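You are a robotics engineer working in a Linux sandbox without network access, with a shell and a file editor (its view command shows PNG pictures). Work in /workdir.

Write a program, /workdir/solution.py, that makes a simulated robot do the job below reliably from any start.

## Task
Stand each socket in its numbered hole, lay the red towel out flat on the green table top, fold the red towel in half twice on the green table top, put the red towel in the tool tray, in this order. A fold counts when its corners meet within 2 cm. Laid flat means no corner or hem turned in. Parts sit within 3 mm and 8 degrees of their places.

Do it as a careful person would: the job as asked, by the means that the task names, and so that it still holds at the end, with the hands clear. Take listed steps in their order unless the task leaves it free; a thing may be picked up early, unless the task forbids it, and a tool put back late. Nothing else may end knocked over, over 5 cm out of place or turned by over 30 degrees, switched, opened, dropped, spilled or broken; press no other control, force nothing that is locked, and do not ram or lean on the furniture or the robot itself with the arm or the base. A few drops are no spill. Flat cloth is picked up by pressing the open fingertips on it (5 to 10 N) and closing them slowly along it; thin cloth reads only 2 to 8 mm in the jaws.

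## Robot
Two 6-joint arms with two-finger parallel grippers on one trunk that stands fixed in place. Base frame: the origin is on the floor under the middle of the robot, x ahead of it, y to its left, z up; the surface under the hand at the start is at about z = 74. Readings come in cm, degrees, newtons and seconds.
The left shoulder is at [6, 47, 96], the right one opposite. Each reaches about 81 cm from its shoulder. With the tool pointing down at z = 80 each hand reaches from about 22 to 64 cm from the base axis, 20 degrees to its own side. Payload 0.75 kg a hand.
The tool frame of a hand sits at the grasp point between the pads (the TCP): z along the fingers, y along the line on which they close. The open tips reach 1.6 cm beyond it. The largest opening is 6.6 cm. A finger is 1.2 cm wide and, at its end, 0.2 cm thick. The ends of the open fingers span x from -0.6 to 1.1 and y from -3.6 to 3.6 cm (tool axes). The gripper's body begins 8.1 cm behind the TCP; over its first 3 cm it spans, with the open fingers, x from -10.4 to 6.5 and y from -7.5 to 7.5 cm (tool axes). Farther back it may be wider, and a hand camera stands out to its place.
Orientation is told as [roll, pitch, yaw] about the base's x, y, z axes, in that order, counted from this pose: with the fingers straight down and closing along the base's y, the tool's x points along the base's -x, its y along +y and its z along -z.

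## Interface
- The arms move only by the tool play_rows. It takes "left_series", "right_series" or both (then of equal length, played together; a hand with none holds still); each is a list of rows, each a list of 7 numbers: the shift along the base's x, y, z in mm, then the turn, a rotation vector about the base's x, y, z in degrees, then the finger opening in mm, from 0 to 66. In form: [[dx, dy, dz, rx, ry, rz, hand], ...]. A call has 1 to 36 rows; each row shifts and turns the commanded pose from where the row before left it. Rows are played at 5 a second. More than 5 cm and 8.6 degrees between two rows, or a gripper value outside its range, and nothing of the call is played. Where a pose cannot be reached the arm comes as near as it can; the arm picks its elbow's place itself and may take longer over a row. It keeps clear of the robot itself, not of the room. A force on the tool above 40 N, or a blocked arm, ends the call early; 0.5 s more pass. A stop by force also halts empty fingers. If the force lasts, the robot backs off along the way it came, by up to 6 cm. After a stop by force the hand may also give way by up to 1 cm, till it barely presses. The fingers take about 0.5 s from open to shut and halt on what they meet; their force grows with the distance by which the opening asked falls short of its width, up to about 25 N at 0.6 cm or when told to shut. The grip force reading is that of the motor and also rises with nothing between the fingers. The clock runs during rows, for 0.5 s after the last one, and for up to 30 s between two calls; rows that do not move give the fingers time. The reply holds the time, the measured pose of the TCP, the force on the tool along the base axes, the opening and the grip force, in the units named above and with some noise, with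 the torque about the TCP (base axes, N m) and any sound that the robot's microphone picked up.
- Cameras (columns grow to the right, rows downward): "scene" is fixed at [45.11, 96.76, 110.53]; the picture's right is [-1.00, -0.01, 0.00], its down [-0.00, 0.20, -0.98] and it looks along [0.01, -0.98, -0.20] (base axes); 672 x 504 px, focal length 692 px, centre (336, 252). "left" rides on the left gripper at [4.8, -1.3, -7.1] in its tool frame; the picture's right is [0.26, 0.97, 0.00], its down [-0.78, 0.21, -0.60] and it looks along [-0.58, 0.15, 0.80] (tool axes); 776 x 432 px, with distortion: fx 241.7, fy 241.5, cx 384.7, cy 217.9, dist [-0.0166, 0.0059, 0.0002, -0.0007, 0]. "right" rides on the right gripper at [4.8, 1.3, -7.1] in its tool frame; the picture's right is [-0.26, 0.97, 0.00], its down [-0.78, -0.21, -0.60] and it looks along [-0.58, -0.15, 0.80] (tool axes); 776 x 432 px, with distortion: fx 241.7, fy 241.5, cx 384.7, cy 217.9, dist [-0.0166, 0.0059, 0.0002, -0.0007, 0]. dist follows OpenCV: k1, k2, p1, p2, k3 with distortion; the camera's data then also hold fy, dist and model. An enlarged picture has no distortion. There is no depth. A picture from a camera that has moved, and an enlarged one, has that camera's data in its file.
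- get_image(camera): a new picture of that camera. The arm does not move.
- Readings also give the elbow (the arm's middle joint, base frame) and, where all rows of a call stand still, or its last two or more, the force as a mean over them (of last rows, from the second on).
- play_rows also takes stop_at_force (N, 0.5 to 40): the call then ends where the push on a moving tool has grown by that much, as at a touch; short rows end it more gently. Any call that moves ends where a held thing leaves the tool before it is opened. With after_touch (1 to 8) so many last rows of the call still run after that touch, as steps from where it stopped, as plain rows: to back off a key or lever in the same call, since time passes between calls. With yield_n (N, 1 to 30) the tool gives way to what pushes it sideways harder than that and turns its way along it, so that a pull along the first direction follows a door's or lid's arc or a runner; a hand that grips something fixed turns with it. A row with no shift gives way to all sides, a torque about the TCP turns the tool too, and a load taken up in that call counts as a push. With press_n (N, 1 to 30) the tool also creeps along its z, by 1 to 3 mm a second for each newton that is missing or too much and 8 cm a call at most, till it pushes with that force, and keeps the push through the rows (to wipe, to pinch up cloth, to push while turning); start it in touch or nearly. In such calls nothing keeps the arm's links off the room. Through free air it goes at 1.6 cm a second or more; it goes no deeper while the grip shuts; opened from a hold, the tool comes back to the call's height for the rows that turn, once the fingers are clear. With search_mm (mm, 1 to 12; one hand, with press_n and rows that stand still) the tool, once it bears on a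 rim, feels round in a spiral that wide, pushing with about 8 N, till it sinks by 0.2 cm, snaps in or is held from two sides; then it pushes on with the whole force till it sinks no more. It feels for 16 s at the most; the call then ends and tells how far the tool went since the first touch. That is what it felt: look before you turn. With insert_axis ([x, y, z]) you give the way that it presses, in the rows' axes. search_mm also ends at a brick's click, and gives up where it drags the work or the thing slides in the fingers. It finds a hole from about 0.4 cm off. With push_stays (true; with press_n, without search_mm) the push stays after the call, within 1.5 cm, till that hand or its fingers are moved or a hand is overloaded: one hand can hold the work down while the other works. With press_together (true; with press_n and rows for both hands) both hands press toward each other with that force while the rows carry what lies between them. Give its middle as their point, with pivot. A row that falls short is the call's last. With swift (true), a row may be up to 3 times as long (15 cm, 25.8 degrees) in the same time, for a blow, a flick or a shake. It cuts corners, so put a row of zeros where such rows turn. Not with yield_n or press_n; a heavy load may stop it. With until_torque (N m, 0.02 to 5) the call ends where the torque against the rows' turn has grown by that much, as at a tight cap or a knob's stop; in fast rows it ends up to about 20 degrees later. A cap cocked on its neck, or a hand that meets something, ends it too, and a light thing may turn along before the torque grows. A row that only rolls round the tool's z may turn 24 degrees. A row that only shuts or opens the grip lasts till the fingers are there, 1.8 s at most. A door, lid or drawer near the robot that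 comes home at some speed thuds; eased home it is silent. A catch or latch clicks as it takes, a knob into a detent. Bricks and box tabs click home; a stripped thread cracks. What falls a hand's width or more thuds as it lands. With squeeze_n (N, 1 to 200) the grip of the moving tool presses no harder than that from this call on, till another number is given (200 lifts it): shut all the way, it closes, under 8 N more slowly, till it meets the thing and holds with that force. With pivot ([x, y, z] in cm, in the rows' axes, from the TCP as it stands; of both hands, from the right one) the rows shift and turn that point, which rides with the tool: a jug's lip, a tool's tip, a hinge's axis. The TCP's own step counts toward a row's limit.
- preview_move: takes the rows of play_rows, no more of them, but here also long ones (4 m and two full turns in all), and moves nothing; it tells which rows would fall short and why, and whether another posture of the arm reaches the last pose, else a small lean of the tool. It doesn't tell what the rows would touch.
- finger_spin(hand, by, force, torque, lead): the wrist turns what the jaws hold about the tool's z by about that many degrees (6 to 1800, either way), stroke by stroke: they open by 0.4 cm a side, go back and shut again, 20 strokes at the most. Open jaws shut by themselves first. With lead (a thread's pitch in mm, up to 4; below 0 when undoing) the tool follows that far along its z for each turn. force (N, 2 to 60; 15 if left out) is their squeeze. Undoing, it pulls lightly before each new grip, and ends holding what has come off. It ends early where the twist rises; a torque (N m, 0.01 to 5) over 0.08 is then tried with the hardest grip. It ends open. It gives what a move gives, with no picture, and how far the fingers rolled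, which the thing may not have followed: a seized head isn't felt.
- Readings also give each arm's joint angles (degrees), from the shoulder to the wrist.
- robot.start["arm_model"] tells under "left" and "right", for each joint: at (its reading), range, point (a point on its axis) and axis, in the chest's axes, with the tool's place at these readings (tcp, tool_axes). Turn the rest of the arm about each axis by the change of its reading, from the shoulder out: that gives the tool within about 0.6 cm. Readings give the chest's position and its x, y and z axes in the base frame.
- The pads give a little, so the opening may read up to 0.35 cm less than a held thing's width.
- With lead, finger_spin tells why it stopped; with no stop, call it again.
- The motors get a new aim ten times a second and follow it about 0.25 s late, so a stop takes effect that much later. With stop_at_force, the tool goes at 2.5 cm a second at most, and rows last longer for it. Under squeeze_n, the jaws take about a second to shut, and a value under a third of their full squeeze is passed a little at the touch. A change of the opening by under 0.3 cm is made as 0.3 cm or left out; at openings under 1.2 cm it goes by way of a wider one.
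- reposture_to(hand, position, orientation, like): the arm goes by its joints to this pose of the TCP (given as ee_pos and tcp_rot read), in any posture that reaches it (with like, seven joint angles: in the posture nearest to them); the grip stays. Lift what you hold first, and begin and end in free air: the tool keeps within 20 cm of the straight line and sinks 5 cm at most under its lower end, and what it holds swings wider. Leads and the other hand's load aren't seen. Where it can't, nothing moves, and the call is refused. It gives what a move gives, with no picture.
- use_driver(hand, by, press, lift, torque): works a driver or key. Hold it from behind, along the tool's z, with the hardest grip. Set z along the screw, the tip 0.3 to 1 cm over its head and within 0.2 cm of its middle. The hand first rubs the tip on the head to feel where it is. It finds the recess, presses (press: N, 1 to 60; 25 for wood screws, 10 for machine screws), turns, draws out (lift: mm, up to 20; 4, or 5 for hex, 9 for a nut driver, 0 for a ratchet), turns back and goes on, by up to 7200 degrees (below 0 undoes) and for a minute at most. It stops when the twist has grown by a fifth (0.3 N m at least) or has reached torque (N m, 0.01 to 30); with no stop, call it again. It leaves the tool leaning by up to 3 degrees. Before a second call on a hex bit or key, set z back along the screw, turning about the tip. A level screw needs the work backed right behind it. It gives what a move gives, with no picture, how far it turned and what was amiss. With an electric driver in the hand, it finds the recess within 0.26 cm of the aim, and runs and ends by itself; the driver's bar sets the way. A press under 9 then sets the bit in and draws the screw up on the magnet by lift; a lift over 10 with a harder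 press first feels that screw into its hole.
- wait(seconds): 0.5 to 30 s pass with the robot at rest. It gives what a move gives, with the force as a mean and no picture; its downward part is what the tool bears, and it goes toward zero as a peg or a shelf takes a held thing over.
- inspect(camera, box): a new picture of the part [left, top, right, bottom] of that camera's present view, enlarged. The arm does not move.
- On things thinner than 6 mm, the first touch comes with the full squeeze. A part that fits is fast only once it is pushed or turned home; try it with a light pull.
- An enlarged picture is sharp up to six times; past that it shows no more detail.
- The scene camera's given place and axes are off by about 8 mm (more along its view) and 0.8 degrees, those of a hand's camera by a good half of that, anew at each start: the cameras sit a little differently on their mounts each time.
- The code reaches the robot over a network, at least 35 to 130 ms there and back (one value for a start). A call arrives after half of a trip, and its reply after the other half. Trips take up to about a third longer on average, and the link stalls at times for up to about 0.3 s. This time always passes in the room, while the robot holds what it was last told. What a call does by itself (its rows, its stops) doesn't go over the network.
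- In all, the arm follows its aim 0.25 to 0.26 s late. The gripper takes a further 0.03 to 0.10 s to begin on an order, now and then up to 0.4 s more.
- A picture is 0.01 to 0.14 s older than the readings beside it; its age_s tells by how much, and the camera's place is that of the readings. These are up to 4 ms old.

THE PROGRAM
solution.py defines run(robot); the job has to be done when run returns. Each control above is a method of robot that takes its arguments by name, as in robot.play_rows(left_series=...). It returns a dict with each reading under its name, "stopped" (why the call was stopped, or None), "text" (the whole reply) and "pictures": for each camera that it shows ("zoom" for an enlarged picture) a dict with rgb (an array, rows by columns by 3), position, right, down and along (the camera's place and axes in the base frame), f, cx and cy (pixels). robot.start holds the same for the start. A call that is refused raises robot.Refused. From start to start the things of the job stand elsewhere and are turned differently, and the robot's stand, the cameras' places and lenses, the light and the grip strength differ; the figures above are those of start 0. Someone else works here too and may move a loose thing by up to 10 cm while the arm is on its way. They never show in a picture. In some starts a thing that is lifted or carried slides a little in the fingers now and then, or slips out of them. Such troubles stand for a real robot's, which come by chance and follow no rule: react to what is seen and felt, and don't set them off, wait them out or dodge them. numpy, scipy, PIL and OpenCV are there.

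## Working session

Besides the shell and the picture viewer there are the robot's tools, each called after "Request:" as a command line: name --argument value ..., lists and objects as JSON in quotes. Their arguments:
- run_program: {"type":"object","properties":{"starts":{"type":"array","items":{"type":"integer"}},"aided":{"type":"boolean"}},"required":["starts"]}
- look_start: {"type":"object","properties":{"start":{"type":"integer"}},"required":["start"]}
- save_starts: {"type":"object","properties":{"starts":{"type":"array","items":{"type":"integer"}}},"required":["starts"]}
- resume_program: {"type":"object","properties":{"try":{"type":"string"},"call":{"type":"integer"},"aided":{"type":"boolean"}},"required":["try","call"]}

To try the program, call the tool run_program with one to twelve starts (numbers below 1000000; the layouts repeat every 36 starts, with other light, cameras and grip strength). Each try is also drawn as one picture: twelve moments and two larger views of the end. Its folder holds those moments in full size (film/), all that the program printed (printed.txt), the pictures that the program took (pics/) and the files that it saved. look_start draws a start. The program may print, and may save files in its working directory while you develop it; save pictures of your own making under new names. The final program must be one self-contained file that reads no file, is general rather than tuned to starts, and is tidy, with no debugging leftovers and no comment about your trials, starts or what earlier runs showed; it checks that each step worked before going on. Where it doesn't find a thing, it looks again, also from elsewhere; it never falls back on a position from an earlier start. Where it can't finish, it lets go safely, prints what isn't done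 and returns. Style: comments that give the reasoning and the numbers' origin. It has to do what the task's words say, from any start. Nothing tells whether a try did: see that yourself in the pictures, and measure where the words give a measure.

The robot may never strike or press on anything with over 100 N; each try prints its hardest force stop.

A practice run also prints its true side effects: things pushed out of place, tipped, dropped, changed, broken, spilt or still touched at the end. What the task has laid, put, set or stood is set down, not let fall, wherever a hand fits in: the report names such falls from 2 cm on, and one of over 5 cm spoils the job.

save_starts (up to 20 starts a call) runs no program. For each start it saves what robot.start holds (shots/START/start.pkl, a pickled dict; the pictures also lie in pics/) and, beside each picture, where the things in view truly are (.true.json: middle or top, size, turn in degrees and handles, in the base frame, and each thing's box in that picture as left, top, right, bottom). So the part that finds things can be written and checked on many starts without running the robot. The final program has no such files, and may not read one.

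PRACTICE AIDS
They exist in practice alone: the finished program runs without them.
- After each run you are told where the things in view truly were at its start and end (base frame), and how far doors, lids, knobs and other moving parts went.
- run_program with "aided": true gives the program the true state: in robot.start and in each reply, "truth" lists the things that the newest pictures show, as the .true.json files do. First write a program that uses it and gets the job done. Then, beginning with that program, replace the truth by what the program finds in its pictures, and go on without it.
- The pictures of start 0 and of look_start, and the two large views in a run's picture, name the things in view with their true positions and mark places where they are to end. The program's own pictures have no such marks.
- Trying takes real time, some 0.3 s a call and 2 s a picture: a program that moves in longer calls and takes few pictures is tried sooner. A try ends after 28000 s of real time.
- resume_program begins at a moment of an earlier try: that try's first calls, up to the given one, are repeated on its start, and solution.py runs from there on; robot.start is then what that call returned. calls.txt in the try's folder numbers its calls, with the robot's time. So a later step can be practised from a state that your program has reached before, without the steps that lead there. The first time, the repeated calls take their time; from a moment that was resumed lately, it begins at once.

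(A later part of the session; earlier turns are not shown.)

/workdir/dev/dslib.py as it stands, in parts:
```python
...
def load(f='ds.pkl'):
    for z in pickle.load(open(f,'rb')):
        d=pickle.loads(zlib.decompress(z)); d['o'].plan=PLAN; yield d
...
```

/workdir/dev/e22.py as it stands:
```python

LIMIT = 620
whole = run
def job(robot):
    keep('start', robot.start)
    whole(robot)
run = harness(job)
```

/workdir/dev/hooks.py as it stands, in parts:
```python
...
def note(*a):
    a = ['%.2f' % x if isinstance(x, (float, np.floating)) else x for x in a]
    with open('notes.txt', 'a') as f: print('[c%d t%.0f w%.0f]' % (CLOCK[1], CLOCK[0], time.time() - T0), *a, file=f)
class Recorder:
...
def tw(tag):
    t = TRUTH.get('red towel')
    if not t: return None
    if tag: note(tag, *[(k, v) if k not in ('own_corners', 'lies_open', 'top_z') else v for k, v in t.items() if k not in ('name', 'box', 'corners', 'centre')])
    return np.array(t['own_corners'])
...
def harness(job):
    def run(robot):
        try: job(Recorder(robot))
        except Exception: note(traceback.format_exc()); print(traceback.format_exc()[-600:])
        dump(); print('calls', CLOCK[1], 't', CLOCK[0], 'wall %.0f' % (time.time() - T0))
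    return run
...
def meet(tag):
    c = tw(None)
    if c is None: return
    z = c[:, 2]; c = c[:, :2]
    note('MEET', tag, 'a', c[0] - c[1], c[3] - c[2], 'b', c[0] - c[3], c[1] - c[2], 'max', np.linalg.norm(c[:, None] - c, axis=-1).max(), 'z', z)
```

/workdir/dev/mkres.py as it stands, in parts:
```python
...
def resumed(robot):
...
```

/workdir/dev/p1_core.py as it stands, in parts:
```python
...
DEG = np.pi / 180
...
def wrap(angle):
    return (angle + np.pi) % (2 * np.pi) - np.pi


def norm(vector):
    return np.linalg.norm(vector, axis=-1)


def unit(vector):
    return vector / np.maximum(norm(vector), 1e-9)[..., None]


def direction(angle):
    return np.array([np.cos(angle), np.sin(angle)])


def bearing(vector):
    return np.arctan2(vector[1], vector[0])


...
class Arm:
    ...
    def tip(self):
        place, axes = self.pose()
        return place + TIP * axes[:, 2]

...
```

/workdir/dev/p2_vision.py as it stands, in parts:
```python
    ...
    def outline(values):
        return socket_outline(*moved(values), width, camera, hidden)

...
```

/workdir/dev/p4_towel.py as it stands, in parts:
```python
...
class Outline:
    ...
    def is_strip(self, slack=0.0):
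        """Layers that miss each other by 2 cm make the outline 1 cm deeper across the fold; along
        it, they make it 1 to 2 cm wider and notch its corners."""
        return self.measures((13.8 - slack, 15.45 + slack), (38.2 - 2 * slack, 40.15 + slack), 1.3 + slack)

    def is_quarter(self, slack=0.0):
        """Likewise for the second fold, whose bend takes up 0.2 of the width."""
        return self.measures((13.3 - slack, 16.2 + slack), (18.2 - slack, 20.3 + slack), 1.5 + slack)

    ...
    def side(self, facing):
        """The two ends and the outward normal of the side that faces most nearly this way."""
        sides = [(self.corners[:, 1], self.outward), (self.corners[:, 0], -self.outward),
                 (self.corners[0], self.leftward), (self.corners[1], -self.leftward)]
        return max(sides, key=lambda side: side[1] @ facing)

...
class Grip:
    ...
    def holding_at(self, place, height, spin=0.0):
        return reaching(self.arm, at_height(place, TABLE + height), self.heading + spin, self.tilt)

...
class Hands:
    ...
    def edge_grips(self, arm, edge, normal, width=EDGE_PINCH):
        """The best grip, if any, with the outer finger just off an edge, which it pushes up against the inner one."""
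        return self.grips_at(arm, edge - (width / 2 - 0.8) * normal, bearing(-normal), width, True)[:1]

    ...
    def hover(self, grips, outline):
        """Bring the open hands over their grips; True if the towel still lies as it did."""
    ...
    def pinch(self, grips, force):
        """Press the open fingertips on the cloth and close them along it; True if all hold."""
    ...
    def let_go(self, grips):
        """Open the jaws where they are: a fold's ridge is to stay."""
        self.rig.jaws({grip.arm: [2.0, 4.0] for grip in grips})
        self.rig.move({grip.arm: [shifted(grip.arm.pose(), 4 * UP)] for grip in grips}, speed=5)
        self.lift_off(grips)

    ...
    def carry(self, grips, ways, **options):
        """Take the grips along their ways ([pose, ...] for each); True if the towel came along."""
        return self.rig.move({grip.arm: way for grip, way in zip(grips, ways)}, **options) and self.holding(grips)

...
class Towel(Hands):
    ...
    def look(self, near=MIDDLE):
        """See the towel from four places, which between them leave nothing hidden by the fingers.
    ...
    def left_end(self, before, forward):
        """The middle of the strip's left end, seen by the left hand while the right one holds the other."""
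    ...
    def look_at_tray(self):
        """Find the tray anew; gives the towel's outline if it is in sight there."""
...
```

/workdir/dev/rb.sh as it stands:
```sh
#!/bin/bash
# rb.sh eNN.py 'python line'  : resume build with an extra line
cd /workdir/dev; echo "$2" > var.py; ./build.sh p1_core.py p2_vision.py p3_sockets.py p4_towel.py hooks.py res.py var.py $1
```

Request:
resume_program --try "020_start49" --call 113 --aided true

```text
start 49: the program ran to its end; ended at 236 s after 37 calls; force stops 0; side effects: none; picture: runs/031_start49/film.png
truly, at the start (base frame, cm): socket block middle [76.6, -41.0, 75.3], turned 9.0 degrees; thirteen millimetre socket middle [44.3, -53.6, 76.3], turned -88.0 degrees; seventeen millimetre socket middle [33.3, -38.5, 76.3], turned -88.0 degrees; nineteen millimetre socket middle [39.0, -46.3, 76.3], turned -88.0 degrees; twenty-two millimetre socket middle [33.8, -54.0, 76.3], turned -88.0 degrees; twenty-seven millimetre socket middle [43.8, -38.6, 76.3], turned -88.0 degrees; red towel middle [46.5, -21.3, 75.4], its own corners [[40.6, -19.1, 74.1], [40.0, -32.1, 77.6], [51.5, -35.0, 74.1], [58.9, -11.7, 74.1]], 38% lying open; green table top top [60.0, 7.7, 74.0], turned 90.0 degrees; tray top [39.0, -46.8, 74.4], turned -88.0 degrees; tool tray middle [39.0, -46.8, 75.1], turned -88.0 degrees
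truly, at the end (base frame, cm): socket block middle [76.6, -41.0, 75.3], turned 9.0 degrees; thirteen millimetre socket middle [44.3, -53.6, 76.3], turned -88.0 degrees; seventeen millimetre socket middle [33.3, -38.5, 76.3], turned -88.0 degrees; nineteen millimetre socket middle [39.0, -46.3, 76.3], turned -88.0 degrees; twenty-two millimetre socket middle [33.8, -54.0, 76.3], turned -88.0 degrees; twenty-seven millimetre socket middle [43.8, -38.6, 76.3], turned -88.0 degrees; red towel middle [36.7, -2.9, 74.2], its own corners [[30.2, -22.5, 74.3], [30.2, -22.9, 74.1], [29.4, 16.4, 74.1], [30.0, 16.5, 74.3]], 50% lying open; green table top top [60.0, 7.7, 74.0], turned 90.0 degrees; tray top [39.0, -46.8, 74.4], turned -88.0 degrees; tool tray middle [39.0, -46.8, 75.1], turned -88.0 degrees; folded blue t-shirt middle [45.8, 60.3, 76.9], turned -89.0 degrees; folded blue t-shirt middle [47.5, 60.8, 74.9], turned -91.0 degrees
RESULT inner 3.2 roll 15 force 4 left shut 0.64 open 0.24/23N bite -0.16 corners-tip [[-7.8, 3.1, -9.0], [-6.7, 1.0, -1.5]]
RESULT inner 3.2 roll 15 force 4 right shut 0.74 open 0.24/24N bite 0.54 corners-tip [[-6.8, 1.2, -0.7], [-7.4, 0.0, -0.4]]
after [[30.1, -21.9, 74.2], [30.3, -22.6, 74.1], [28.7, 16.5, 74.1], [29.4, 16.8, 74.3]]
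RESULT inner 3.2 roll 15 force 4 left shut 0.32 open 0.22/23N bite 0.66 corners-tip [[-7.2, 2.1, -3.6], [-6.8, 0.8, -1.0]]
RESULT inner 3.2 roll 15 force 4 right shut 0.54 open 0.20/23N bite 1.09 corners-tip [[-5.9, 0.5, 1.3], [-6.1, -1.0, 1.7]]
after [[30.2, -22.5, 74.3], [30.2, -22.9, 74.1], [29.4, 16.4, 74.1], [30.0, 16.5, 74.3]]
calls 37 t 236.1 wall 164
```

```bash
cd /workdir/dev
python3 - <<'E'
import pickle
log=pickle.load(open('/workdir/runs/028_start113/log.pkl','rb'))
print([(c,log[c][0]) for c in range(234,243)])
E
python3 mkres.py 020_start49:113 028_start113:240
cat > e24.py <<'E'
from p4_towel import *  # dev
from hooks import *  # dev

class T(Towel):
    def fold_crosswise(self):
        arm = self.rig.right
        (near, normal), (far, forward) = [(ends.mean(0), normal) for ends, normal in map(self.outline.side, ((0, -1), (0, 1)))]
        grips = self.edge_grips(arm, near, normal, V['width'])
        note('FOLD2', bool(grips), near, far)
        grip, = grips
        grip.roll = V['roll'] * DEG
        self.hover(grips, self.outline)
        if not self.pinch(grips, 4.0):
            return self.let_go(grips)
        drawn = self.carry(grips, [[grip.holding_at(arm.tip(), 2.0), grip.holding_at(near + 1.5 * normal, 2.0)]], speed=6)
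        start, seen = arm.tip()[:2], self.left_end(far, forward)
        bite = np.inf if seen is None else norm(far - near) - norm(seen - start)
        note('BITE', bite, 'tip', arm.tip(), 'seen', seen, 'was', far); tw('dragged')
        end = seen - (bite - V['over']) * unit(seen - start) - [V['nearer'], 0]
        radius = norm(end - start) / 2
        for share, height in V['arc']:
            self.carry(grips, [[grip.holding_at(start + share * (end - start), height if height > 1 else height * radius)]], speed=8)
            note('at', share, arm.tip()); tw('arc')
            if share in (0.25, 1.0) or 0.85 < share < 0.95:
                self.rig.look(arm)
                if share == 0.25 and tw(None)[np.argsort(tw(None)[:, 1])[:2], 2].min() < 75:
                    self.carry(grips, [[grip.holding_at(start, 1.6)]], speed=8)
                    note('LEFT BEHIND')
                    return self.let_go(grips)
        return self.let_go(grips)

    def stow(self):
        rig = self.rig
        toward = max(direction(self.tray[2] + np.arange(4) * np.pi / 2).T, key=lambda way: -way[1])
        ends, normal = self.outline.side(toward)
        grips = self.edge_grips(rig.right, ends.mean(0), normal, V['swidth'])
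        note('STOW', bool(grips), self.tray, ends.mean(0))
        grips[0].roll = V['sroll'] * DEG
        self.hover(grips, self.outline)
        if self.pinch(grips, V['sforce']):
            rig.look(rig.right)
            grip, start = grips[0], rig.right.tip()[:2]
            grip.tilt, spin = 0, wrap(bearing(toward) - bearing(normal))
            end = np.maximum(self.tray[:2] + 8.3 * toward, [0, rig.wall + 8.5])
            run = (end - start) @ toward
            way = [grip.holding_at(start, 3.5)] + [
                grip.holding_at(end - short * run * toward + aside * (start - end + run * toward), height, (1 - aside) * spin)
                for short, aside, height in ((0.9, 0.7, 4.5), (0.62, 0.05, 5.5), (0.4, 0, 5.5), (0.07, 0, 5), (0, 0, 2.2))]
            self.carry(grips, [way[:3]], speed=7, rest=1)
            tw('mid'); rig.look(rig.right)
            self.carry(grips, [way[3:]], speed=7, rest=1)
            tw('down')
        self.let_go(grips)

def job(robot):
    rig = resumed(robot)
    t = T(rig, np.array([41, -47.2, 1.47]), np.array([71, -38.2, 1.7, 76.6, 0, 0]))
    t.look(-5)
    for _ in range(3):
        if t.outline.is_strip(1.0):
            t.fold_crosswise(); t.look(-2); meet('fold2')
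    if t.outline.is_quarter(1.5):
        t.stow(); t.look_at_tray(); meet('stow')
    print(''.join(l.split('] ', 1)[1][:150].rstrip() + '\n' for l in open('notes.txt') if l.split()[3] in ('MEET', 'BITE', 'pinch', 'LEFT', 'STOPPED')))

run = harness(job)
E
./rb.sh e24.py 'V=dict(width=4.2,roll=10,over=0,nearer=0.5,swidth=3.6,sroll=18,sforce=4,arc=((0.25, 0.55), (0.5, 0.85), (0.75, 0.55), (0.9,5.5),(0.97, 3.2),(1.0,1.6)))'
```

```text
[(234, 'play_rows'), (235, 'play_rows'), (236, 'play_rows'), (237, 'play_rows'), (238, 'get_image'), (239, 'get_image'), (240, 'play_rows'), (241, 'get_image'), (242, 'get_image')]
020_start49:113 184.3 [[29.4, -22.8, 74.4], [29.6, -22.6, 74.1], [30.0, 16.9, 74.1], [29.7, 16.2, 74.1]]
028_start113:240 362.9 [[30.4, -26.6, 74.3], [30.7, -26.6, 74.1], [31.2, 12.9, 74.3], [30.8, 12.5, 74.3]]
2411 lines
```

Request:
resume_program --try "028_start113" --call 240 --aided true

```text
start 113: the program ran to its end; ended at 452 s after 59 calls; force stops 0; side effects: none; picture: runs/032_start113/film.png
truly, at the start (base frame, cm): socket block middle [71.2, -38.2, 75.3], turned 97.0 degrees; thirteen millimetre socket middle [44.8, -54.8, 76.3], turned -95.0 degrees; seventeen millimetre socket middle [35.8, -38.4, 76.3], turned -95.0 degrees; nineteen millimetre socket middle [40.5, -46.8, 76.3], turned -95.0 degrees; twenty-two millimetre socket middle [34.4, -53.8, 76.3], turned -95.0 degrees; twenty-seven millimetre socket middle [46.2, -39.8, 76.3], turned -95.0 degrees; red towel middle [45.0, -16.9, 75.7], its own corners [[41.6, -14.8, 74.1], [36.0, -25.2, 77.6], [47.6, -31.8, 74.1], [57.1, -9.3, 74.1]], 33% lying open; green table top top [60.0, 7.7, 74.0], turned 90.0 degrees; tray top [40.5, -47.3, 74.4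], turned -95.0 degrees; tool tray middle [40.5, -47.3, 75.1], turned -95.0 degrees
truly, at the end (base frame, cm): socket block middle [71.0, -38.2, 75.3], turned 98.0 degrees; thirteen millimetre socket middle [71.7, -47.9, 76.9], turned -44.0 degrees; seventeen millimetre socket middle [71.1, -43.8, 76.9], turned -45.0 degrees; nineteen millimetre socket middle [70.4, -39.5, 76.9], turned -135.0 degrees; twenty-two millimetre socket middle [69.8, -34.7, 76.9], turned -15.0 degrees; twenty-seven millimetre socket middle [69.0, -29.5, 76.9], turned -122.0 degrees; red towel middle [39.9, -47.6, 74.8], its own corners [[33.7, -39.0, 75.1], [33.6, -39.1, 75.2], [33.8, -36.9, 74.6], [33.6, -37.1, 74.7]], 27% lying open; green table top top [60.0, 7.7, 74.0], turned 90.0 degrees; tray top [40.5, -47.3, 74.4], turned -95.0 degrees; tool tray middle [40.5, -47.3, 75.1], turned -95.0 degrees; folded blue t-shirt middle [45.9, 60.3, 76.9], turned -89.0 degrees; folded blue t-shirt middle [47.6, 60.8, 74.9], turned -91.0 degrees
pinch ('right', 0, 0, 0.79, 0.29, 21.2) 4.00 [(0.5, 5.5), (0.29, 21.2)]
BITE 1.42 tip [ 37.16 -28.14  75.53] seen [38.36  9.97] was [37.71 13.06]
MEET fold2 a [0.1 0.3] [-0.4 -0.4] b [0.6 0. ] [ 0.1 -0.7] max 0.71 z [75.  75.1 74.3 74.3]
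pinch ('right', -1, 0, 0.68, 0.5, 21.1) 4 [(0.61, 8.9), (0.61, 12.1), (0.5, 21.1)]
MEET stow a [0.1 0.1] [-0.2 -0.2] b [ 0.1 -1.9] [-0.2 -2.2] max 2.21 z [75.1 75.2 74.6 74.7]

calls 59 t 451.9 wall 886
```

```bash
cd /workdir/dev && wc -l p*.py hooks.py e22.py e24.py
```

```text
   558 p1_core.py
   348 p2_vision.py
   587 p3_sockets.py
   790 p4_towel.py
    50 p5_main.py
    53 hooks.py
     7 e22.py
    66 e24.py
  2459 total
```

```bash
cd /workdir/dev && cat p1_core.py
```

```text
"""Sockets into their block; then the towel: laid flat, folded twice and put in the tray.

Lengths are in cm in the base frame and angles in radians, unless a name says otherwise.
"""
import itertools

import cv2
import numpy as np
from scipy import ndimage, optimize
from scipy.spatial.transform import Rotation

TABLE = 74.0                  # height of the table top (robot description)
UP = np.array([0.0, 0.0, 1.0])
DEG = np.pi / 180
FULL_OPEN = 6.6               # largest opening of the jaws
TIP = 1.6                     # the fingertips reach this far beyond the TCP


class Trouble(Exception):
    """A step cannot be done; the message says which."""


# ---------------------------------------------------------------------------- geometry

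def turn(vector):
    """Rotation matrix of a rotation vector."""
    return cv2.Rodrigues(np.asarray(vector, float))[0]


def turn_of(matrix):
    """Rotation vector of a rotation matrix."""
    return Rotation.from_matrix(matrix).as_rotvec()


def about_y(angle):
    c, s = np.cos(angle), np.sin(angle)
    return np.array([[c, 0, s], [0, 1, 0], [-s, 0, c]])


def about_z(angle):
    c, s = np.cos(angle), np.sin(angle)
    return np.array([[c, -s, 0], [s, c, 0], [0, 0, 1]])


def hand_axes(heading, tilt=0.0):
    """Tool axes with level jaws, the fingers leaning from straight down by tilt toward heading."""
    return about_z(heading) @ about_y(np.pi - tilt)


def wrap(angle):
    return (angle + np.pi) % (2 * np.pi) - np.pi


def norm(vector):
    return np.linalg.norm(vector, axis=-1)


def unit(vector):
    return vector / np.maximum(norm(vector), 1e-9)[..., None]


def direction(angle):
    return np.array([np.cos(angle), np.sin(angle)])


def bearing(vector):
    return np.arctan2(vector[1], vector[0])


def left_of(vector):
    return np.array([-vector[1], vector[0]])


def at_height(points, z):
    """Points of the plan view (x, y), given the height z."""
    points = np.asarray(points, float)[..., :2]
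    return np.concatenate([points, np.full(points.shape[:-1] + (1,), z)], -1)


def between(a, b, share):
    """The pose that lies this share of the way from pose a to pose b; a pose is (place, axes)."""
    return a[0] + share * (b[0] - a[0]), turn(share * turn_of(b[1] @ a[1].T)) @ a[1]


# ---------------------------------------------------------------------------- arms

# Link lengths and the crank in the upper arm, from the joint points of arm_model.
UPPER_ARM, FOREARM, HAND, CRANK = 30.585, 30.0, 19.97, 11.23 * DEG
MOVING_JOINTS = [0, 1, 3, 4, 5, 6]      # the third of the seven joints that are read is a dummy
# Half the dead band of each joint: a joint that turns back stands still until its aim has moved
# by twice this. Measured by stepping the tool to and fro and comparing aim and reading.
DEAD_BAND = np.array([0.12, 0.5, 0.45, 0.05, 0.12, 0.05]) * DEG
# To lift the arm, the shoulder needs this much more for each cm that the hand is out.
LIFT_BAND = np.array([0, 0.03, 0, 0, 0, 0]) * DEG
# Corners of the hand in the tool's axes, from the robot description: the bases of the fingers,
# the bracket on its back, the camera, and the wrist.
HAND_CORNERS = np.array([[x, side * y, z] for side in (-1, 1) for x, y, z in (
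    (-1.5, 7.0, -8.1), (1.5, 7.0, -8.1), (-1.5, 7.0, -11.1), (1.5, 7.0, -11.1), (-10.4, 2.5, -8.1),
    (-10.4, 2.5, -13.0), (6.5, 3.5, -7.0), (6.5, 3.5, -11.1), (4.0, 4.0, -22.0), (-4.0, 4.0, -22.0))])
# The same parts as balls of 4 cm radius, for keeping the two hands apart.
HAND_BALLS = np.array([[0, 0, -1], [0, 3.5, -9.5], [0, -3.5, -9.5], [-7, 0, -10.5], [3, 0, -9], [0, 0, -15], [0, 0, -20]])


def hand_points(pose, opening):
    """Points that mark out the hand, on lines from its two fingertips (which come first) to its corners."""
    tips = np.array([[0, side * opening / 2, TIP] for side in (-1, 1)] * 10)
    return pose[0] + np.linspace(tips, HAND_CORNERS, 6).reshape(-1, 3) @ pose[1].T


class Arm:
    """Kinematics of one arm. Its joint readings are off by constant angles, and its camera sits
    a little off its given place; calibrate() finds both, and all poses here are true ones."""

    def __init__(self, name, start):
        model = start["arm_model"][name]
        self.name = name
        self.side = 1 if name == "left" else -1
        self.shoulder = np.array(model["point"][1]) + start["chest position"]
        self.range = np.array(model["range"])[MOVING_JOINTS] * DEG
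        # The left arm counts its three rolling joints the other way round.
        self.signs = np.array([-self.side, 1, 1, -self.side, 1, -self.side])
        self.read = np.array(model["at"])[MOVING_JOINTS] * DEG * self.signs
        place, axes = self.forward(self.read)
        picture = start["pictures"][name]
        self.given_mount = (axes.T @ (picture["position"] - place), axes.T @ picture_axes(picture))
        self.balance = colour_balance(picture["rgb"])
        self.errors = np.zeros(12)      # joint offsets, then shift and turn of the camera
        self.lead = np.zeros(6)         # how far each joint's aim is ahead of the joint
        self.asked = FULL_OPEN
        self.opening = start[name + "_opening"]
        self.squeeze = 0.0
        self.force = np.zeros(3)  # dev

    def forward(self, q):
        upper, fore = q[1] + CRANK, q[1] + q[2]
        out = UPPER_ARM * np.sin(upper) + FOREARM * np.sin(fore)
        up = UPPER_ARM * np.cos(upper) + FOREARM * np.cos(fore)
        axes = about_z(q[0]) @ about_y(fore) @ about_z(q[3]) @ about_y(q[4]) @ about_z(q[5])
        wrist = self.shoulder + [out * np.cos(q[0]), out * np.sin(q[0]), up]
        return wrist + HAND * axes[:, 2], axes

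    def inverse(self, pose, near=None):
        """Joint angles with the elbow up; a pose out of reach gives a straight elbow."""
        place, axes = pose
        wrist = place - HAND * axes[:, 2] - self.shoulder
        span = norm(wrist)
        bend = np.arccos(np.clip((span ** 2 - UPPER_ARM ** 2 - FOREARM ** 2)
                                 / (2 * UPPER_ARM * FOREARM), -1, 1))
        upper = (np.arctan2(np.hypot(wrist[0], wrist[1]), wrist[2])
                 - np.arctan2(FOREARM * np.sin(bend), UPPER_ARM + FOREARM * np.cos(bend)))
        waist = bearing(wrist)
        m = (about_z(waist) @ about_y(upper + bend)).T @ axes
        q = np.array([waist, upper - CRANK, bend + CRANK, np.arctan2(m[1, 2], m[0, 2]),
                      np.arccos(np.clip(m[2, 2], -1, 1)), np.arctan2(m[2, 1], -m[2, 0])])
        if near is None:
            return q
        # The wrist has a second, flipped posture; an arm under way stays in the nearer one.
        flipped = q * [1, 1, 1, 1, -1, 1] + [0, 0, 0, np.pi, 0, np.pi]
        return near + min(wrap(q - near), wrap(flipped - near), key=norm)

    def margin(self, pose):
        """The angle by which the joints stay inside their useful ranges at this pose. The elbow
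        keeps 14 degrees off straight and the wrist 15, as small steps need large turns there."""
        q = self.inverse(pose) - self.errors[:6]
        low, high = self.range.T.copy()
        low[2], low[4] = CRANK + 14 * DEG, 15 * DEG
        low[3], high[3] = -100 * DEG, 100 * DEG
        return min((q - low).min(), (high - q).min()) - 2 * DEG

    def pose(self):
        return self.forward(self.read + self.errors[:6])

    def tip(self):
        place, axes = self.pose()
        return place + TIP * axes[:, 2]

    def camera(self, read, errors=None):
        errors = self.errors if errors is None else errors
        place, axes = self.forward(read + errors[:6])
        shift, mount = self.given_mount
        return place + axes @ (shift + errors[6:9]), axes @ turn(errors[9:]) @ mount

    def radial(self, point):
        """The heading from the shoulder to a point."""
        return bearing(np.asarray(point)[:2] - self.shoulder[:2])

    def within_band(self, lead, joints):
        out = norm(self.forward(joints)[0][:2] - self.shoulder[:2])
        return np.clip(lead, -DEAD_BAND - LIFT_BAND * out, DEAD_BAND)

    def take(self, reply, aim=None):
        """Note a reply's readings. aim: the last row's joint angles and their lead."""
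        name = self.name
        axes = Rotation.from_euler("xyz", reply[name + "_tcp_rot"], degrees=True).as_matrix()
        coarse = np.array(reply[name + "_joint angles"])[MOVING_JOINTS] * DEG * self.signs
        fine = self.inverse((np.array(reply[name + "_ee_pos"]), axes @ hand_axes(0)), coarse)
        # The pose is read more finely than the joints, but fixes them badly near a singularity.
        read = fine if np.abs(fine - coarse).max() < 0.4 * DEG else coarse
        joints, lead = aim or (self.read, self.lead)
        # A joint that has followed its aim is at the edge of its band, wherever it came to rest.
        followed = (read - self.read) * np.sign(lead) > 0.15 * DEG
        lead = np.where(followed & (np.abs(lead) >= DEAD_BAND), lead, joints + lead - read)
        if "commanded pose is now the measured one" in (reply.get("stopped") or ""):
            lead = np.zeros(6)
        self.lead, self.read = self.within_band(lead, read), read
        self.opening, self.squeeze = reply[name + "_opening"], reply[name + "_gripper_force"]
        self.force = np.array(reply[name + "_wrist_force"])  # dev

    def rows(self, poses):
        """Rows that lead through these poses, each joint's aim led across its dead band."""
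        path = [self.read]
        for pose in poses:
            path.append(self.inverse(pose, path[-1] + self.errors[:6]) - self.errors[:6])
        # A joint is worth leading across its band only where it has a tenth of a degree to go.
        moving = np.ptp(path, axis=0) > 0.1 * DEG
        lead, rows = self.lead, []
        before = self.forward(self.read + lead)
        for joints, goal in zip(path, path[1:]):
            lead = self.within_band(lead + 20 * moving * (goal - joints), goal)
            after = self.forward(goal + lead)
            rows.append((np.r_[10 * (after[0] - before[0]), turn_of(after[1] @ before[1].T) / DEG], (goal, lead)))
            before = after
        return rows

    def steered(self, point, target, axes):
        """The pose near axes that takes a point of the hand (in the tool's axes) to target with
        the elbow still. In a short way down the elbow hardly turns, so its dead band would show in
        full as a side step; the wrist, with half the band and half the lever, stands in for it."""
        joints = self.read + self.errors[:6]

        def pose(steps):
            return self.forward(joints + np.insert(steps, 2, 0))

        def misfit(steps):
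            place, turned = pose(steps)
            return np.r_[(place + turned @ point - target) / 0.01, turn_of(turned @ axes.T) / DEG]

        return pose(optimize.least_squares(misfit, np.zeros(5)).x)

    def dipped(self, pose, depth):
        """The pose that lies depth lower by a turn of the shoulder alone."""
        return self.forward(self.inverse(pose) + [0, depth / norm(pose[0][:2] - self.shoulder[:2]), 0, 0, 0, 0])

    def by_joints(self, goal):
        """Waypoints to a pose on which every joint turns evenly, so that the wrist is never straight."""
        start = self.pose()
        poses = map(self.forward, np.linspace(self.inverse(start), self.inverse(goal), 5)[1:])
        return [(at_height(place, max(place[2], min(start[0][2], goal[0][2]))), axes) for place, axes in poses]


class Rig:
    """The robot: moves, grips and pictures, all in true poses."""

    def __init__(self, robot):
        self.robot = robot
        self.left, self.right = Arm("left", robot.start), Arm("right", robot.start)
        self.arms = (self.left, self.right)
        self.wall = -np.inf             # y of the wall at the table's right end, once it is seen
        self.front = None               # x of the table's near edge, likewise

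    def wall_gap(self, pose):
        return (pose[0] + HAND_CORNERS @ pose[1].T)[:, 1].min() - self.wall

    def fits(self, arm, *poses):
        """How freely an arm takes these poses: its least margin, where a cm beyond the first to
        the wall counts like 5 degrees in a joint. Below zero it cannot take them."""
        return min(min(arm.margin(pose), (self.wall_gap(pose) - 1) * 5 * DEG) for pose in poses)

    @staticmethod
    def hand_gap(left, right):
        a, b = (place + HAND_BALLS @ axes.T for place, axes in (left, right))
        return norm(a[:, None] - b).min() - 8

    def way(self, start, goal, height):
        """Waypoints that rise to height, cross over, keeping off the wall, and come down."""
        ends = [(at_height(place, max(place[2], height)), axes) for place, axes in (start, goal)]
        across = [between(*ends, share) for share in np.linspace(0, 1, 7)]
        across[1:-1] = [(place + [0, max(0, 1.5 - self.wall_gap((place, axes))), 0], axes) for place, axes in across[1:-1]]
        return across + [goal]

    def travel(self, arm, goal, height=84.0, **options):
        return self.go(arm, *self.way(arm.pose(), goal, height), **options)

    def play(self, rows, openings, **options):
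        """Play rows ({arm: [(step, aim), ...]}) with an opening for each; True if none stopped."""
        count = len(next(iter(rows.values())))
        for first in range(0, count, 36):
            part = slice(first, first + 36)
            series = {arm.name + "_series": [[*map(float, step), 10 * float(opening)] for
                                             (step, _), opening in zip(rows[arm][part], openings[arm][part])]
                      for arm in rows}
            reply = self.robot.play_rows(**series, **options)
            for arm in self.arms:
                arm.take(reply, rows[arm][part][-1][1] if arm in rows else None)
            for arm in rows:
                arm.asked = openings[arm][part][-1]
            if reply["stopped"]:
                return False
        return True

    def move(self, paths, speed=16.0, openings=None, rest=0, **options):
        """Move arms together along their waypoints ({arm: [pose, ...]}, equally many), at up to
        speed (cm/s), easing in and out; then stand for rest rows."""
        paths = {arm: [arm.pose()] + list(path) for arm, path in paths.items()}
        # Legs are timed by the slower hand; 30 degrees a second stays inside a row's limit.
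        legs = np.max([[max(norm(b[0] - a[0]) / speed, norm(turn_of(b[1] @ a[1].T)) / (30 * DEG))
                        for a, b in zip(path, path[1:])] for path in paths.values()], axis=0)
        marks = np.r_[0, np.cumsum(legs + 1e-6)]
        count = int(np.ceil(marks[-1] * 5))
        pace = np.ones(1) if count <= 1 else np.r_[0.5, np.ones(count - 1), 0.35]
        where = np.interp(np.cumsum(pace) / pace.sum() * marks[-1], marks, np.arange(len(marks)))
        where = np.r_[where, np.full(rest, where[-1])]
        legs = np.minimum(where.astype(int), len(marks) - 2)
        rows = {arm: arm.rows([between(path[i], path[i + 1], w - i) for i, w in zip(legs, where)])
                for arm, path in paths.items()}
        rows = within_row_limits(rows)
        count = len(next(iter(rows.values())))
        openings = {arm: [(openings or {}).get(arm, arm.asked)] * count for arm in paths}
        return self.play(rows, openings, **options)

    def go(self, arm, *path, opening=None, **options):
        return self.move({arm: path}, openings=None if opening is None else {arm: opening}, **options)

    def settle(self, goals, within=0.15, tries=3):
        """Correct what friction left of the last move, until each TCP is at its goal."""
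        for _ in range(tries):
            off = {arm: [goal] for arm, goal in goals.items() if norm(arm.pose()[0] - goal[0]) > within}
            if not off:
                return True
            self.move(off, speed=5)
        return all(norm(arm.pose()[0] - goal[0]) <= 2 * within for arm, goal in goals.items())

    def jaws(self, openings, **options):
        """Stand still and take the jaws through these openings ({arm: [cm, ...]})."""
        rows = {arm: [(np.zeros(6), None)] * len(steps) for arm, steps in openings.items()}
        return self.play(rows, openings, **options)

    def unwind(self, arm, pose):
        """If an arm's wrist has flipped over, go to a pose in the usual posture."""
        if abs(arm.read[3]) > 120 * DEG or arm.read[4] < 0:
            joints = arm.inverse(pose) - arm.errors[:6]
            place, axes = arm.forward(joints)
            reply = self.robot.reposture_to(
                hand=arm.name, position=place.tolist(), like=np.insert(joints * arm.signs / DEG, 2, 0).tolist(),
                orientation=Rotation.from_matrix(axes @ hand_axes(0).T).as_euler("xyz", degrees=True).tolist())
            for each in self.arms:
                each.take(reply)

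    def look(self, arm):
        return View(self.robot.get_image(camera=arm.name)["pictures"][arm.name], arm)


def within_row_limits(rows):
    """Split the rows that would pass the limit of 5 cm and 8.6 degrees."""
    split = {arm: [] for arm in rows}
    for group in zip(*rows.values()):
        parts = 1 + int(max(max(norm(step[:3]) / 49, norm(step[3:]) / 8.5) for step, _ in group))
        for arm, (step, aim) in zip(rows, group):
            split[arm] += [(step / parts, aim)] * parts
    return split


# ---------------------------------------------------------------------------- pictures

def picture_axes(picture):
    u, _, vt = np.linalg.svd(np.array([picture["right"], picture["down"], picture["along"]]).T)
    return u @ vt


def hsv(rgb):
    """Hue in degrees (-180 to 180, red at 0), saturation and brightness (0 to 1)."""
    smooth = cv2.GaussianBlur(rgb.astype(np.float32) / 255, (0, 0), 0.7)
    hue, saturation, value = cv2.split(cv2.cvtColor(smooth, cv2.COLOR_RGB2HSV))
    return np.where(hue > 180, hue - 360, hue), saturation, value


def colour_balance(rgb):
    """Gains that undo a camera's colour cast, by giving the table top one fixed green."""
    hue, saturation, value = hsv(rgb)
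    table = (hue > 75) & (saturation > 0.2) & (value > 0.15)
    if table.mean() < 0.01:
        return np.ones(3)
    return np.array([0.70, 1.0, 0.76]) / np.median(rgb[table] / np.maximum(rgb[table][:, 1:2], 1), axis=0)


class Plan:
    """A grid over the table, onto which pictures are redrawn as if seen from straight above.
    Rows run along x and columns along y."""

    def __init__(self, low, high, cell):
        self.low, self.cell = np.array(low, float), cell
        self.points = np.stack(np.meshgrid(np.arange(low[0], high[0], cell),
                                           np.arange(low[1], high[1], cell), indexing="ij"), -1)

    @classmethod
    def around(cls, centre, radius, cell):
        return cls(np.asarray(centre)[:2] - radius, np.asarray(centre)[:2] + radius, cell)

    def place(self, row_column):
        return self.low + self.cell * np.asarray(row_column, float)

    def sample(self, image, points):
        index = (np.asarray(points)[..., :2] - self.low) / self.cell
        return ndimage.map_coordinates(image.astype(np.float32), np.moveaxis(index, -1, 0), order=1)


class View:
    """A hand camera's picture. It keeps the joint readings, so its pose follows the calibration."""

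    def __init__(self, picture, arm):
        self.arm, self.rgb, self.opening = arm, picture["rgb"], arm.opening
        self.focal = np.array([picture["f"], picture.get("fy", picture["f"])])
        self.centre = np.array([picture["cx"], picture["cy"]])
        self.dist = np.array(picture.get("dist", np.zeros(5)), float)
        self.read = arm.read

    def pose(self):
        return self.arm.camera(self.read)

    def pixels(self, points):
        """Where points appear; those behind the camera are put far outside the picture."""
        place, axes = self.pose()
        local = (points - place) @ axes
        depth = np.maximum(local[..., 2], 1e-3)
        x, y = local[..., 0] / depth, local[..., 1] / depth
        r2 = np.minimum(x * x + y * y, 6)
        k1, k2, p1, p2, k3 = self.dist
        gain = 1 + r2 * (k1 + r2 * (k2 + r2 * k3))
        bent = np.stack([x * gain + 2 * p1 * x * y + p2 * (r2 + 2 * x * x),
                         y * gain + 2 * p2 * x * y + p1 * (r2 + 2 * y * y)], -1)
        return np.where(local[..., 2:] > 0.5, bent * self.focal + self.centre, -1e4)

    def sights(self, pixels):
        """Lines of sight through pixels, in the camera's axes, with depth 1."""
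        matrix = np.array([[self.focal[0], 0, self.centre[0]], [0, self.focal[1], self.centre[1]], [0, 0, 1]])
        flat = cv2.undistortPoints(np.array(pixels, float).reshape(-1, 1, 2), matrix, self.dist)
        return at_height(flat.reshape(-1, 2), 1.0)

    def from_above(self, plan, z, image=None):
        """The picture (or an image of its size) redrawn on the level z."""
        pixels = self.pixels(at_height(plan.points, z)).astype(np.float32)
        return cv2.remap(self.rgb if image is None else image, pixels, None, cv2.INTER_LINEAR)

    def sees(self, plan, z, slant):
        """Which points of a plan lie no farther out than slant times the camera's height over z."""
        camera = self.pose()[0]
        return norm(plan.points - camera[:2]) < slant * (camera[2] - z)

    def colours(self):
        return hsv(self.rgb * self.arm.balance)

    def green(self):
        hue, saturation, value = self.colours()
        return ((hue > 75) | (hue < -175)) & (saturation > 0.16) & (value > 0.07)

    def red(self):
        hue, saturation, value = self.colours()
        return (hue > -25) & (hue < 17) & (saturation > 0.35) & (value > 0.06)


def disc(radius):
    size = 2 * int(round(radius)) + 1
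    return cv2.getStructuringElement(cv2.MORPH_ELLIPSE, (size, size))


# ---------------------------------------------------------------------------- calibration

def table_marks(view):
    """Stains of the table top in a view: their places, lines of sight and SIFT descriptors."""
    camera = view.pose()[0]
    # Beyond 2.4 times the camera's height (25 degrees above the table) the stains smear.
    reach = min(2.4 * (camera[2] - TABLE), 50)
    plan = Plan.around(camera, reach, 0.15)
    green = view.from_above(plan, TABLE, view.green().astype(np.uint8))
    green = cv2.morphologyEx(green, cv2.MORPH_CLOSE, disc(3)) & (norm(plan.points - camera[:2]) < reach)
    green = cv2.erode(green, disc(4))
    weight = green.astype(np.float32)
    light = np.log(view.from_above(plan, TABLE)[..., 1].astype(np.float32) + 5)
    # Taking out the local mean takes out shadows and the exposure.
    light -= cv2.blur(light * weight, (35, 35)) / (cv2.blur(weight, (35, 35)) + 1e-3)
    image = np.clip(128 + 400 * light * weight, 0, 255).astype(np.uint8)
    keys, descriptors = cv2.SIFT_create(1200, contrastThreshold=0.02).detectAndCompute(image, green)
    if len(keys) < 12:
        return None
    places = plan.place([key.pt[::-1] for key in keys])
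    return places, view.sights(view.pixels(at_height(places, TABLE))), descriptors


def shared_marks(a, b):
    """Lines of sight of up to 60 stains that two views both show."""
    pairs = np.array([(m.queryIdx, m.trainIdx) for m, n in cv2.BFMatcher().knnMatch(a[2], b[2], k=2)
                      if m.distance < 0.8 * n.distance]).reshape(-1, 2)
    # 6 degrees of error in both views part a stain's two places by less than 14 cm.
    pairs = pairs[norm(a[0][pairs[:, 0]] - b[0][pairs[:, 1]]) < 14]
    if len(pairs) < 12:
        return None
    _, good = cv2.findHomography(a[0][pairs[:, 0]], b[0][pairs[:, 1]], cv2.RANSAC, 0.25)
    if good is None or good.sum() < 12:
        return None
    pairs = pairs[good.ravel() > 0]
    pairs = pairs[np.linspace(0, len(pairs) - 1, min(60, len(pairs))).astype(int)]
    return a[1][pairs[:, 0]], b[1][pairs[:, 1]]


class Calibration:
    """Finds both arms' errors: with the right ones, every stain of the table top lies at one and
    the same place in all pictures that show it."""

    # Expected sizes of the errors, from the robot description: joints, camera shift, camera turn.
    SPREAD = np.tile([3 * DEG] * 6 + [0.6] * 3 + [0.5 * DEG] * 3, 2)

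    def __init__(self, rig):
        self.arms, self.views, self.marks, self.links = rig.arms, [], [], []
        self.doubt = np.diag(self.SPREAD ** 2)

    def add(self, view):
        marks = table_marks(view)
        if marks is None:
            return
        for other, known in enumerate(self.marks):
            shared = shared_marks(marks, known)
            if shared is not None:
                self.links.append((len(self.views), other, *shared))
        self.views.append(view)
        self.marks.append(marks)

    def misfit(self, errors):
        """In pixels, how far each stain seen in one view falls from where the other view has it."""
        own = dict(zip(self.arms, errors.reshape(2, 12)))
        poses = [view.arm.camera(view.read, own[view.arm]) for view in self.views]
        misses = []
        for i, j, a, b in self.links:
            for (p, axes), (q, other_axes), here, there in ((poses[i], poses[j], a, b), (poses[j], poses[i], b, a)):
                rays = here @ axes.T
                local = (p + rays * (TABLE - p[2]) / rays[:, 2:] - q) @ other_axes
                misses.append(local[:, :2] / local[:, 2:] - there[:, :2])
        return np.concatenate(misses) * self.views[0].focal[0]

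    def solve(self):
        """Gauss-Newton steps that trust large misses less and less; gives the median miss."""
        if not self.links:
            return np.inf
        errors = np.concatenate([arm.errors for arm in self.arms])
        for _ in range(10):
            miss = self.misfit(errors)
            scale = max(1.0, 2 * np.median(norm(miss)))
            weight = np.repeat(1 / (1 + (norm(miss) / scale) ** 2), 2)
            slopes = np.array([(self.misfit(errors + step) - miss).ravel() / 1e-3
                               for step in np.diag(1e-3 * self.SPREAD)])
            normal = (slopes * weight) @ slopes.T + np.eye(24)
            step = np.linalg.solve(normal, slopes @ (weight * miss.ravel()) + errors / self.SPREAD)
            errors = errors - step * self.SPREAD
            if np.abs(step).max() < 0.01:
                break
        for arm, own in zip(self.arms, errors.reshape(2, 12)):
            arm.errors = own
        self.doubt = np.linalg.inv(normal) * np.outer(self.SPREAD, self.SPREAD)
        return np.median(norm(self.misfit(errors)))
```

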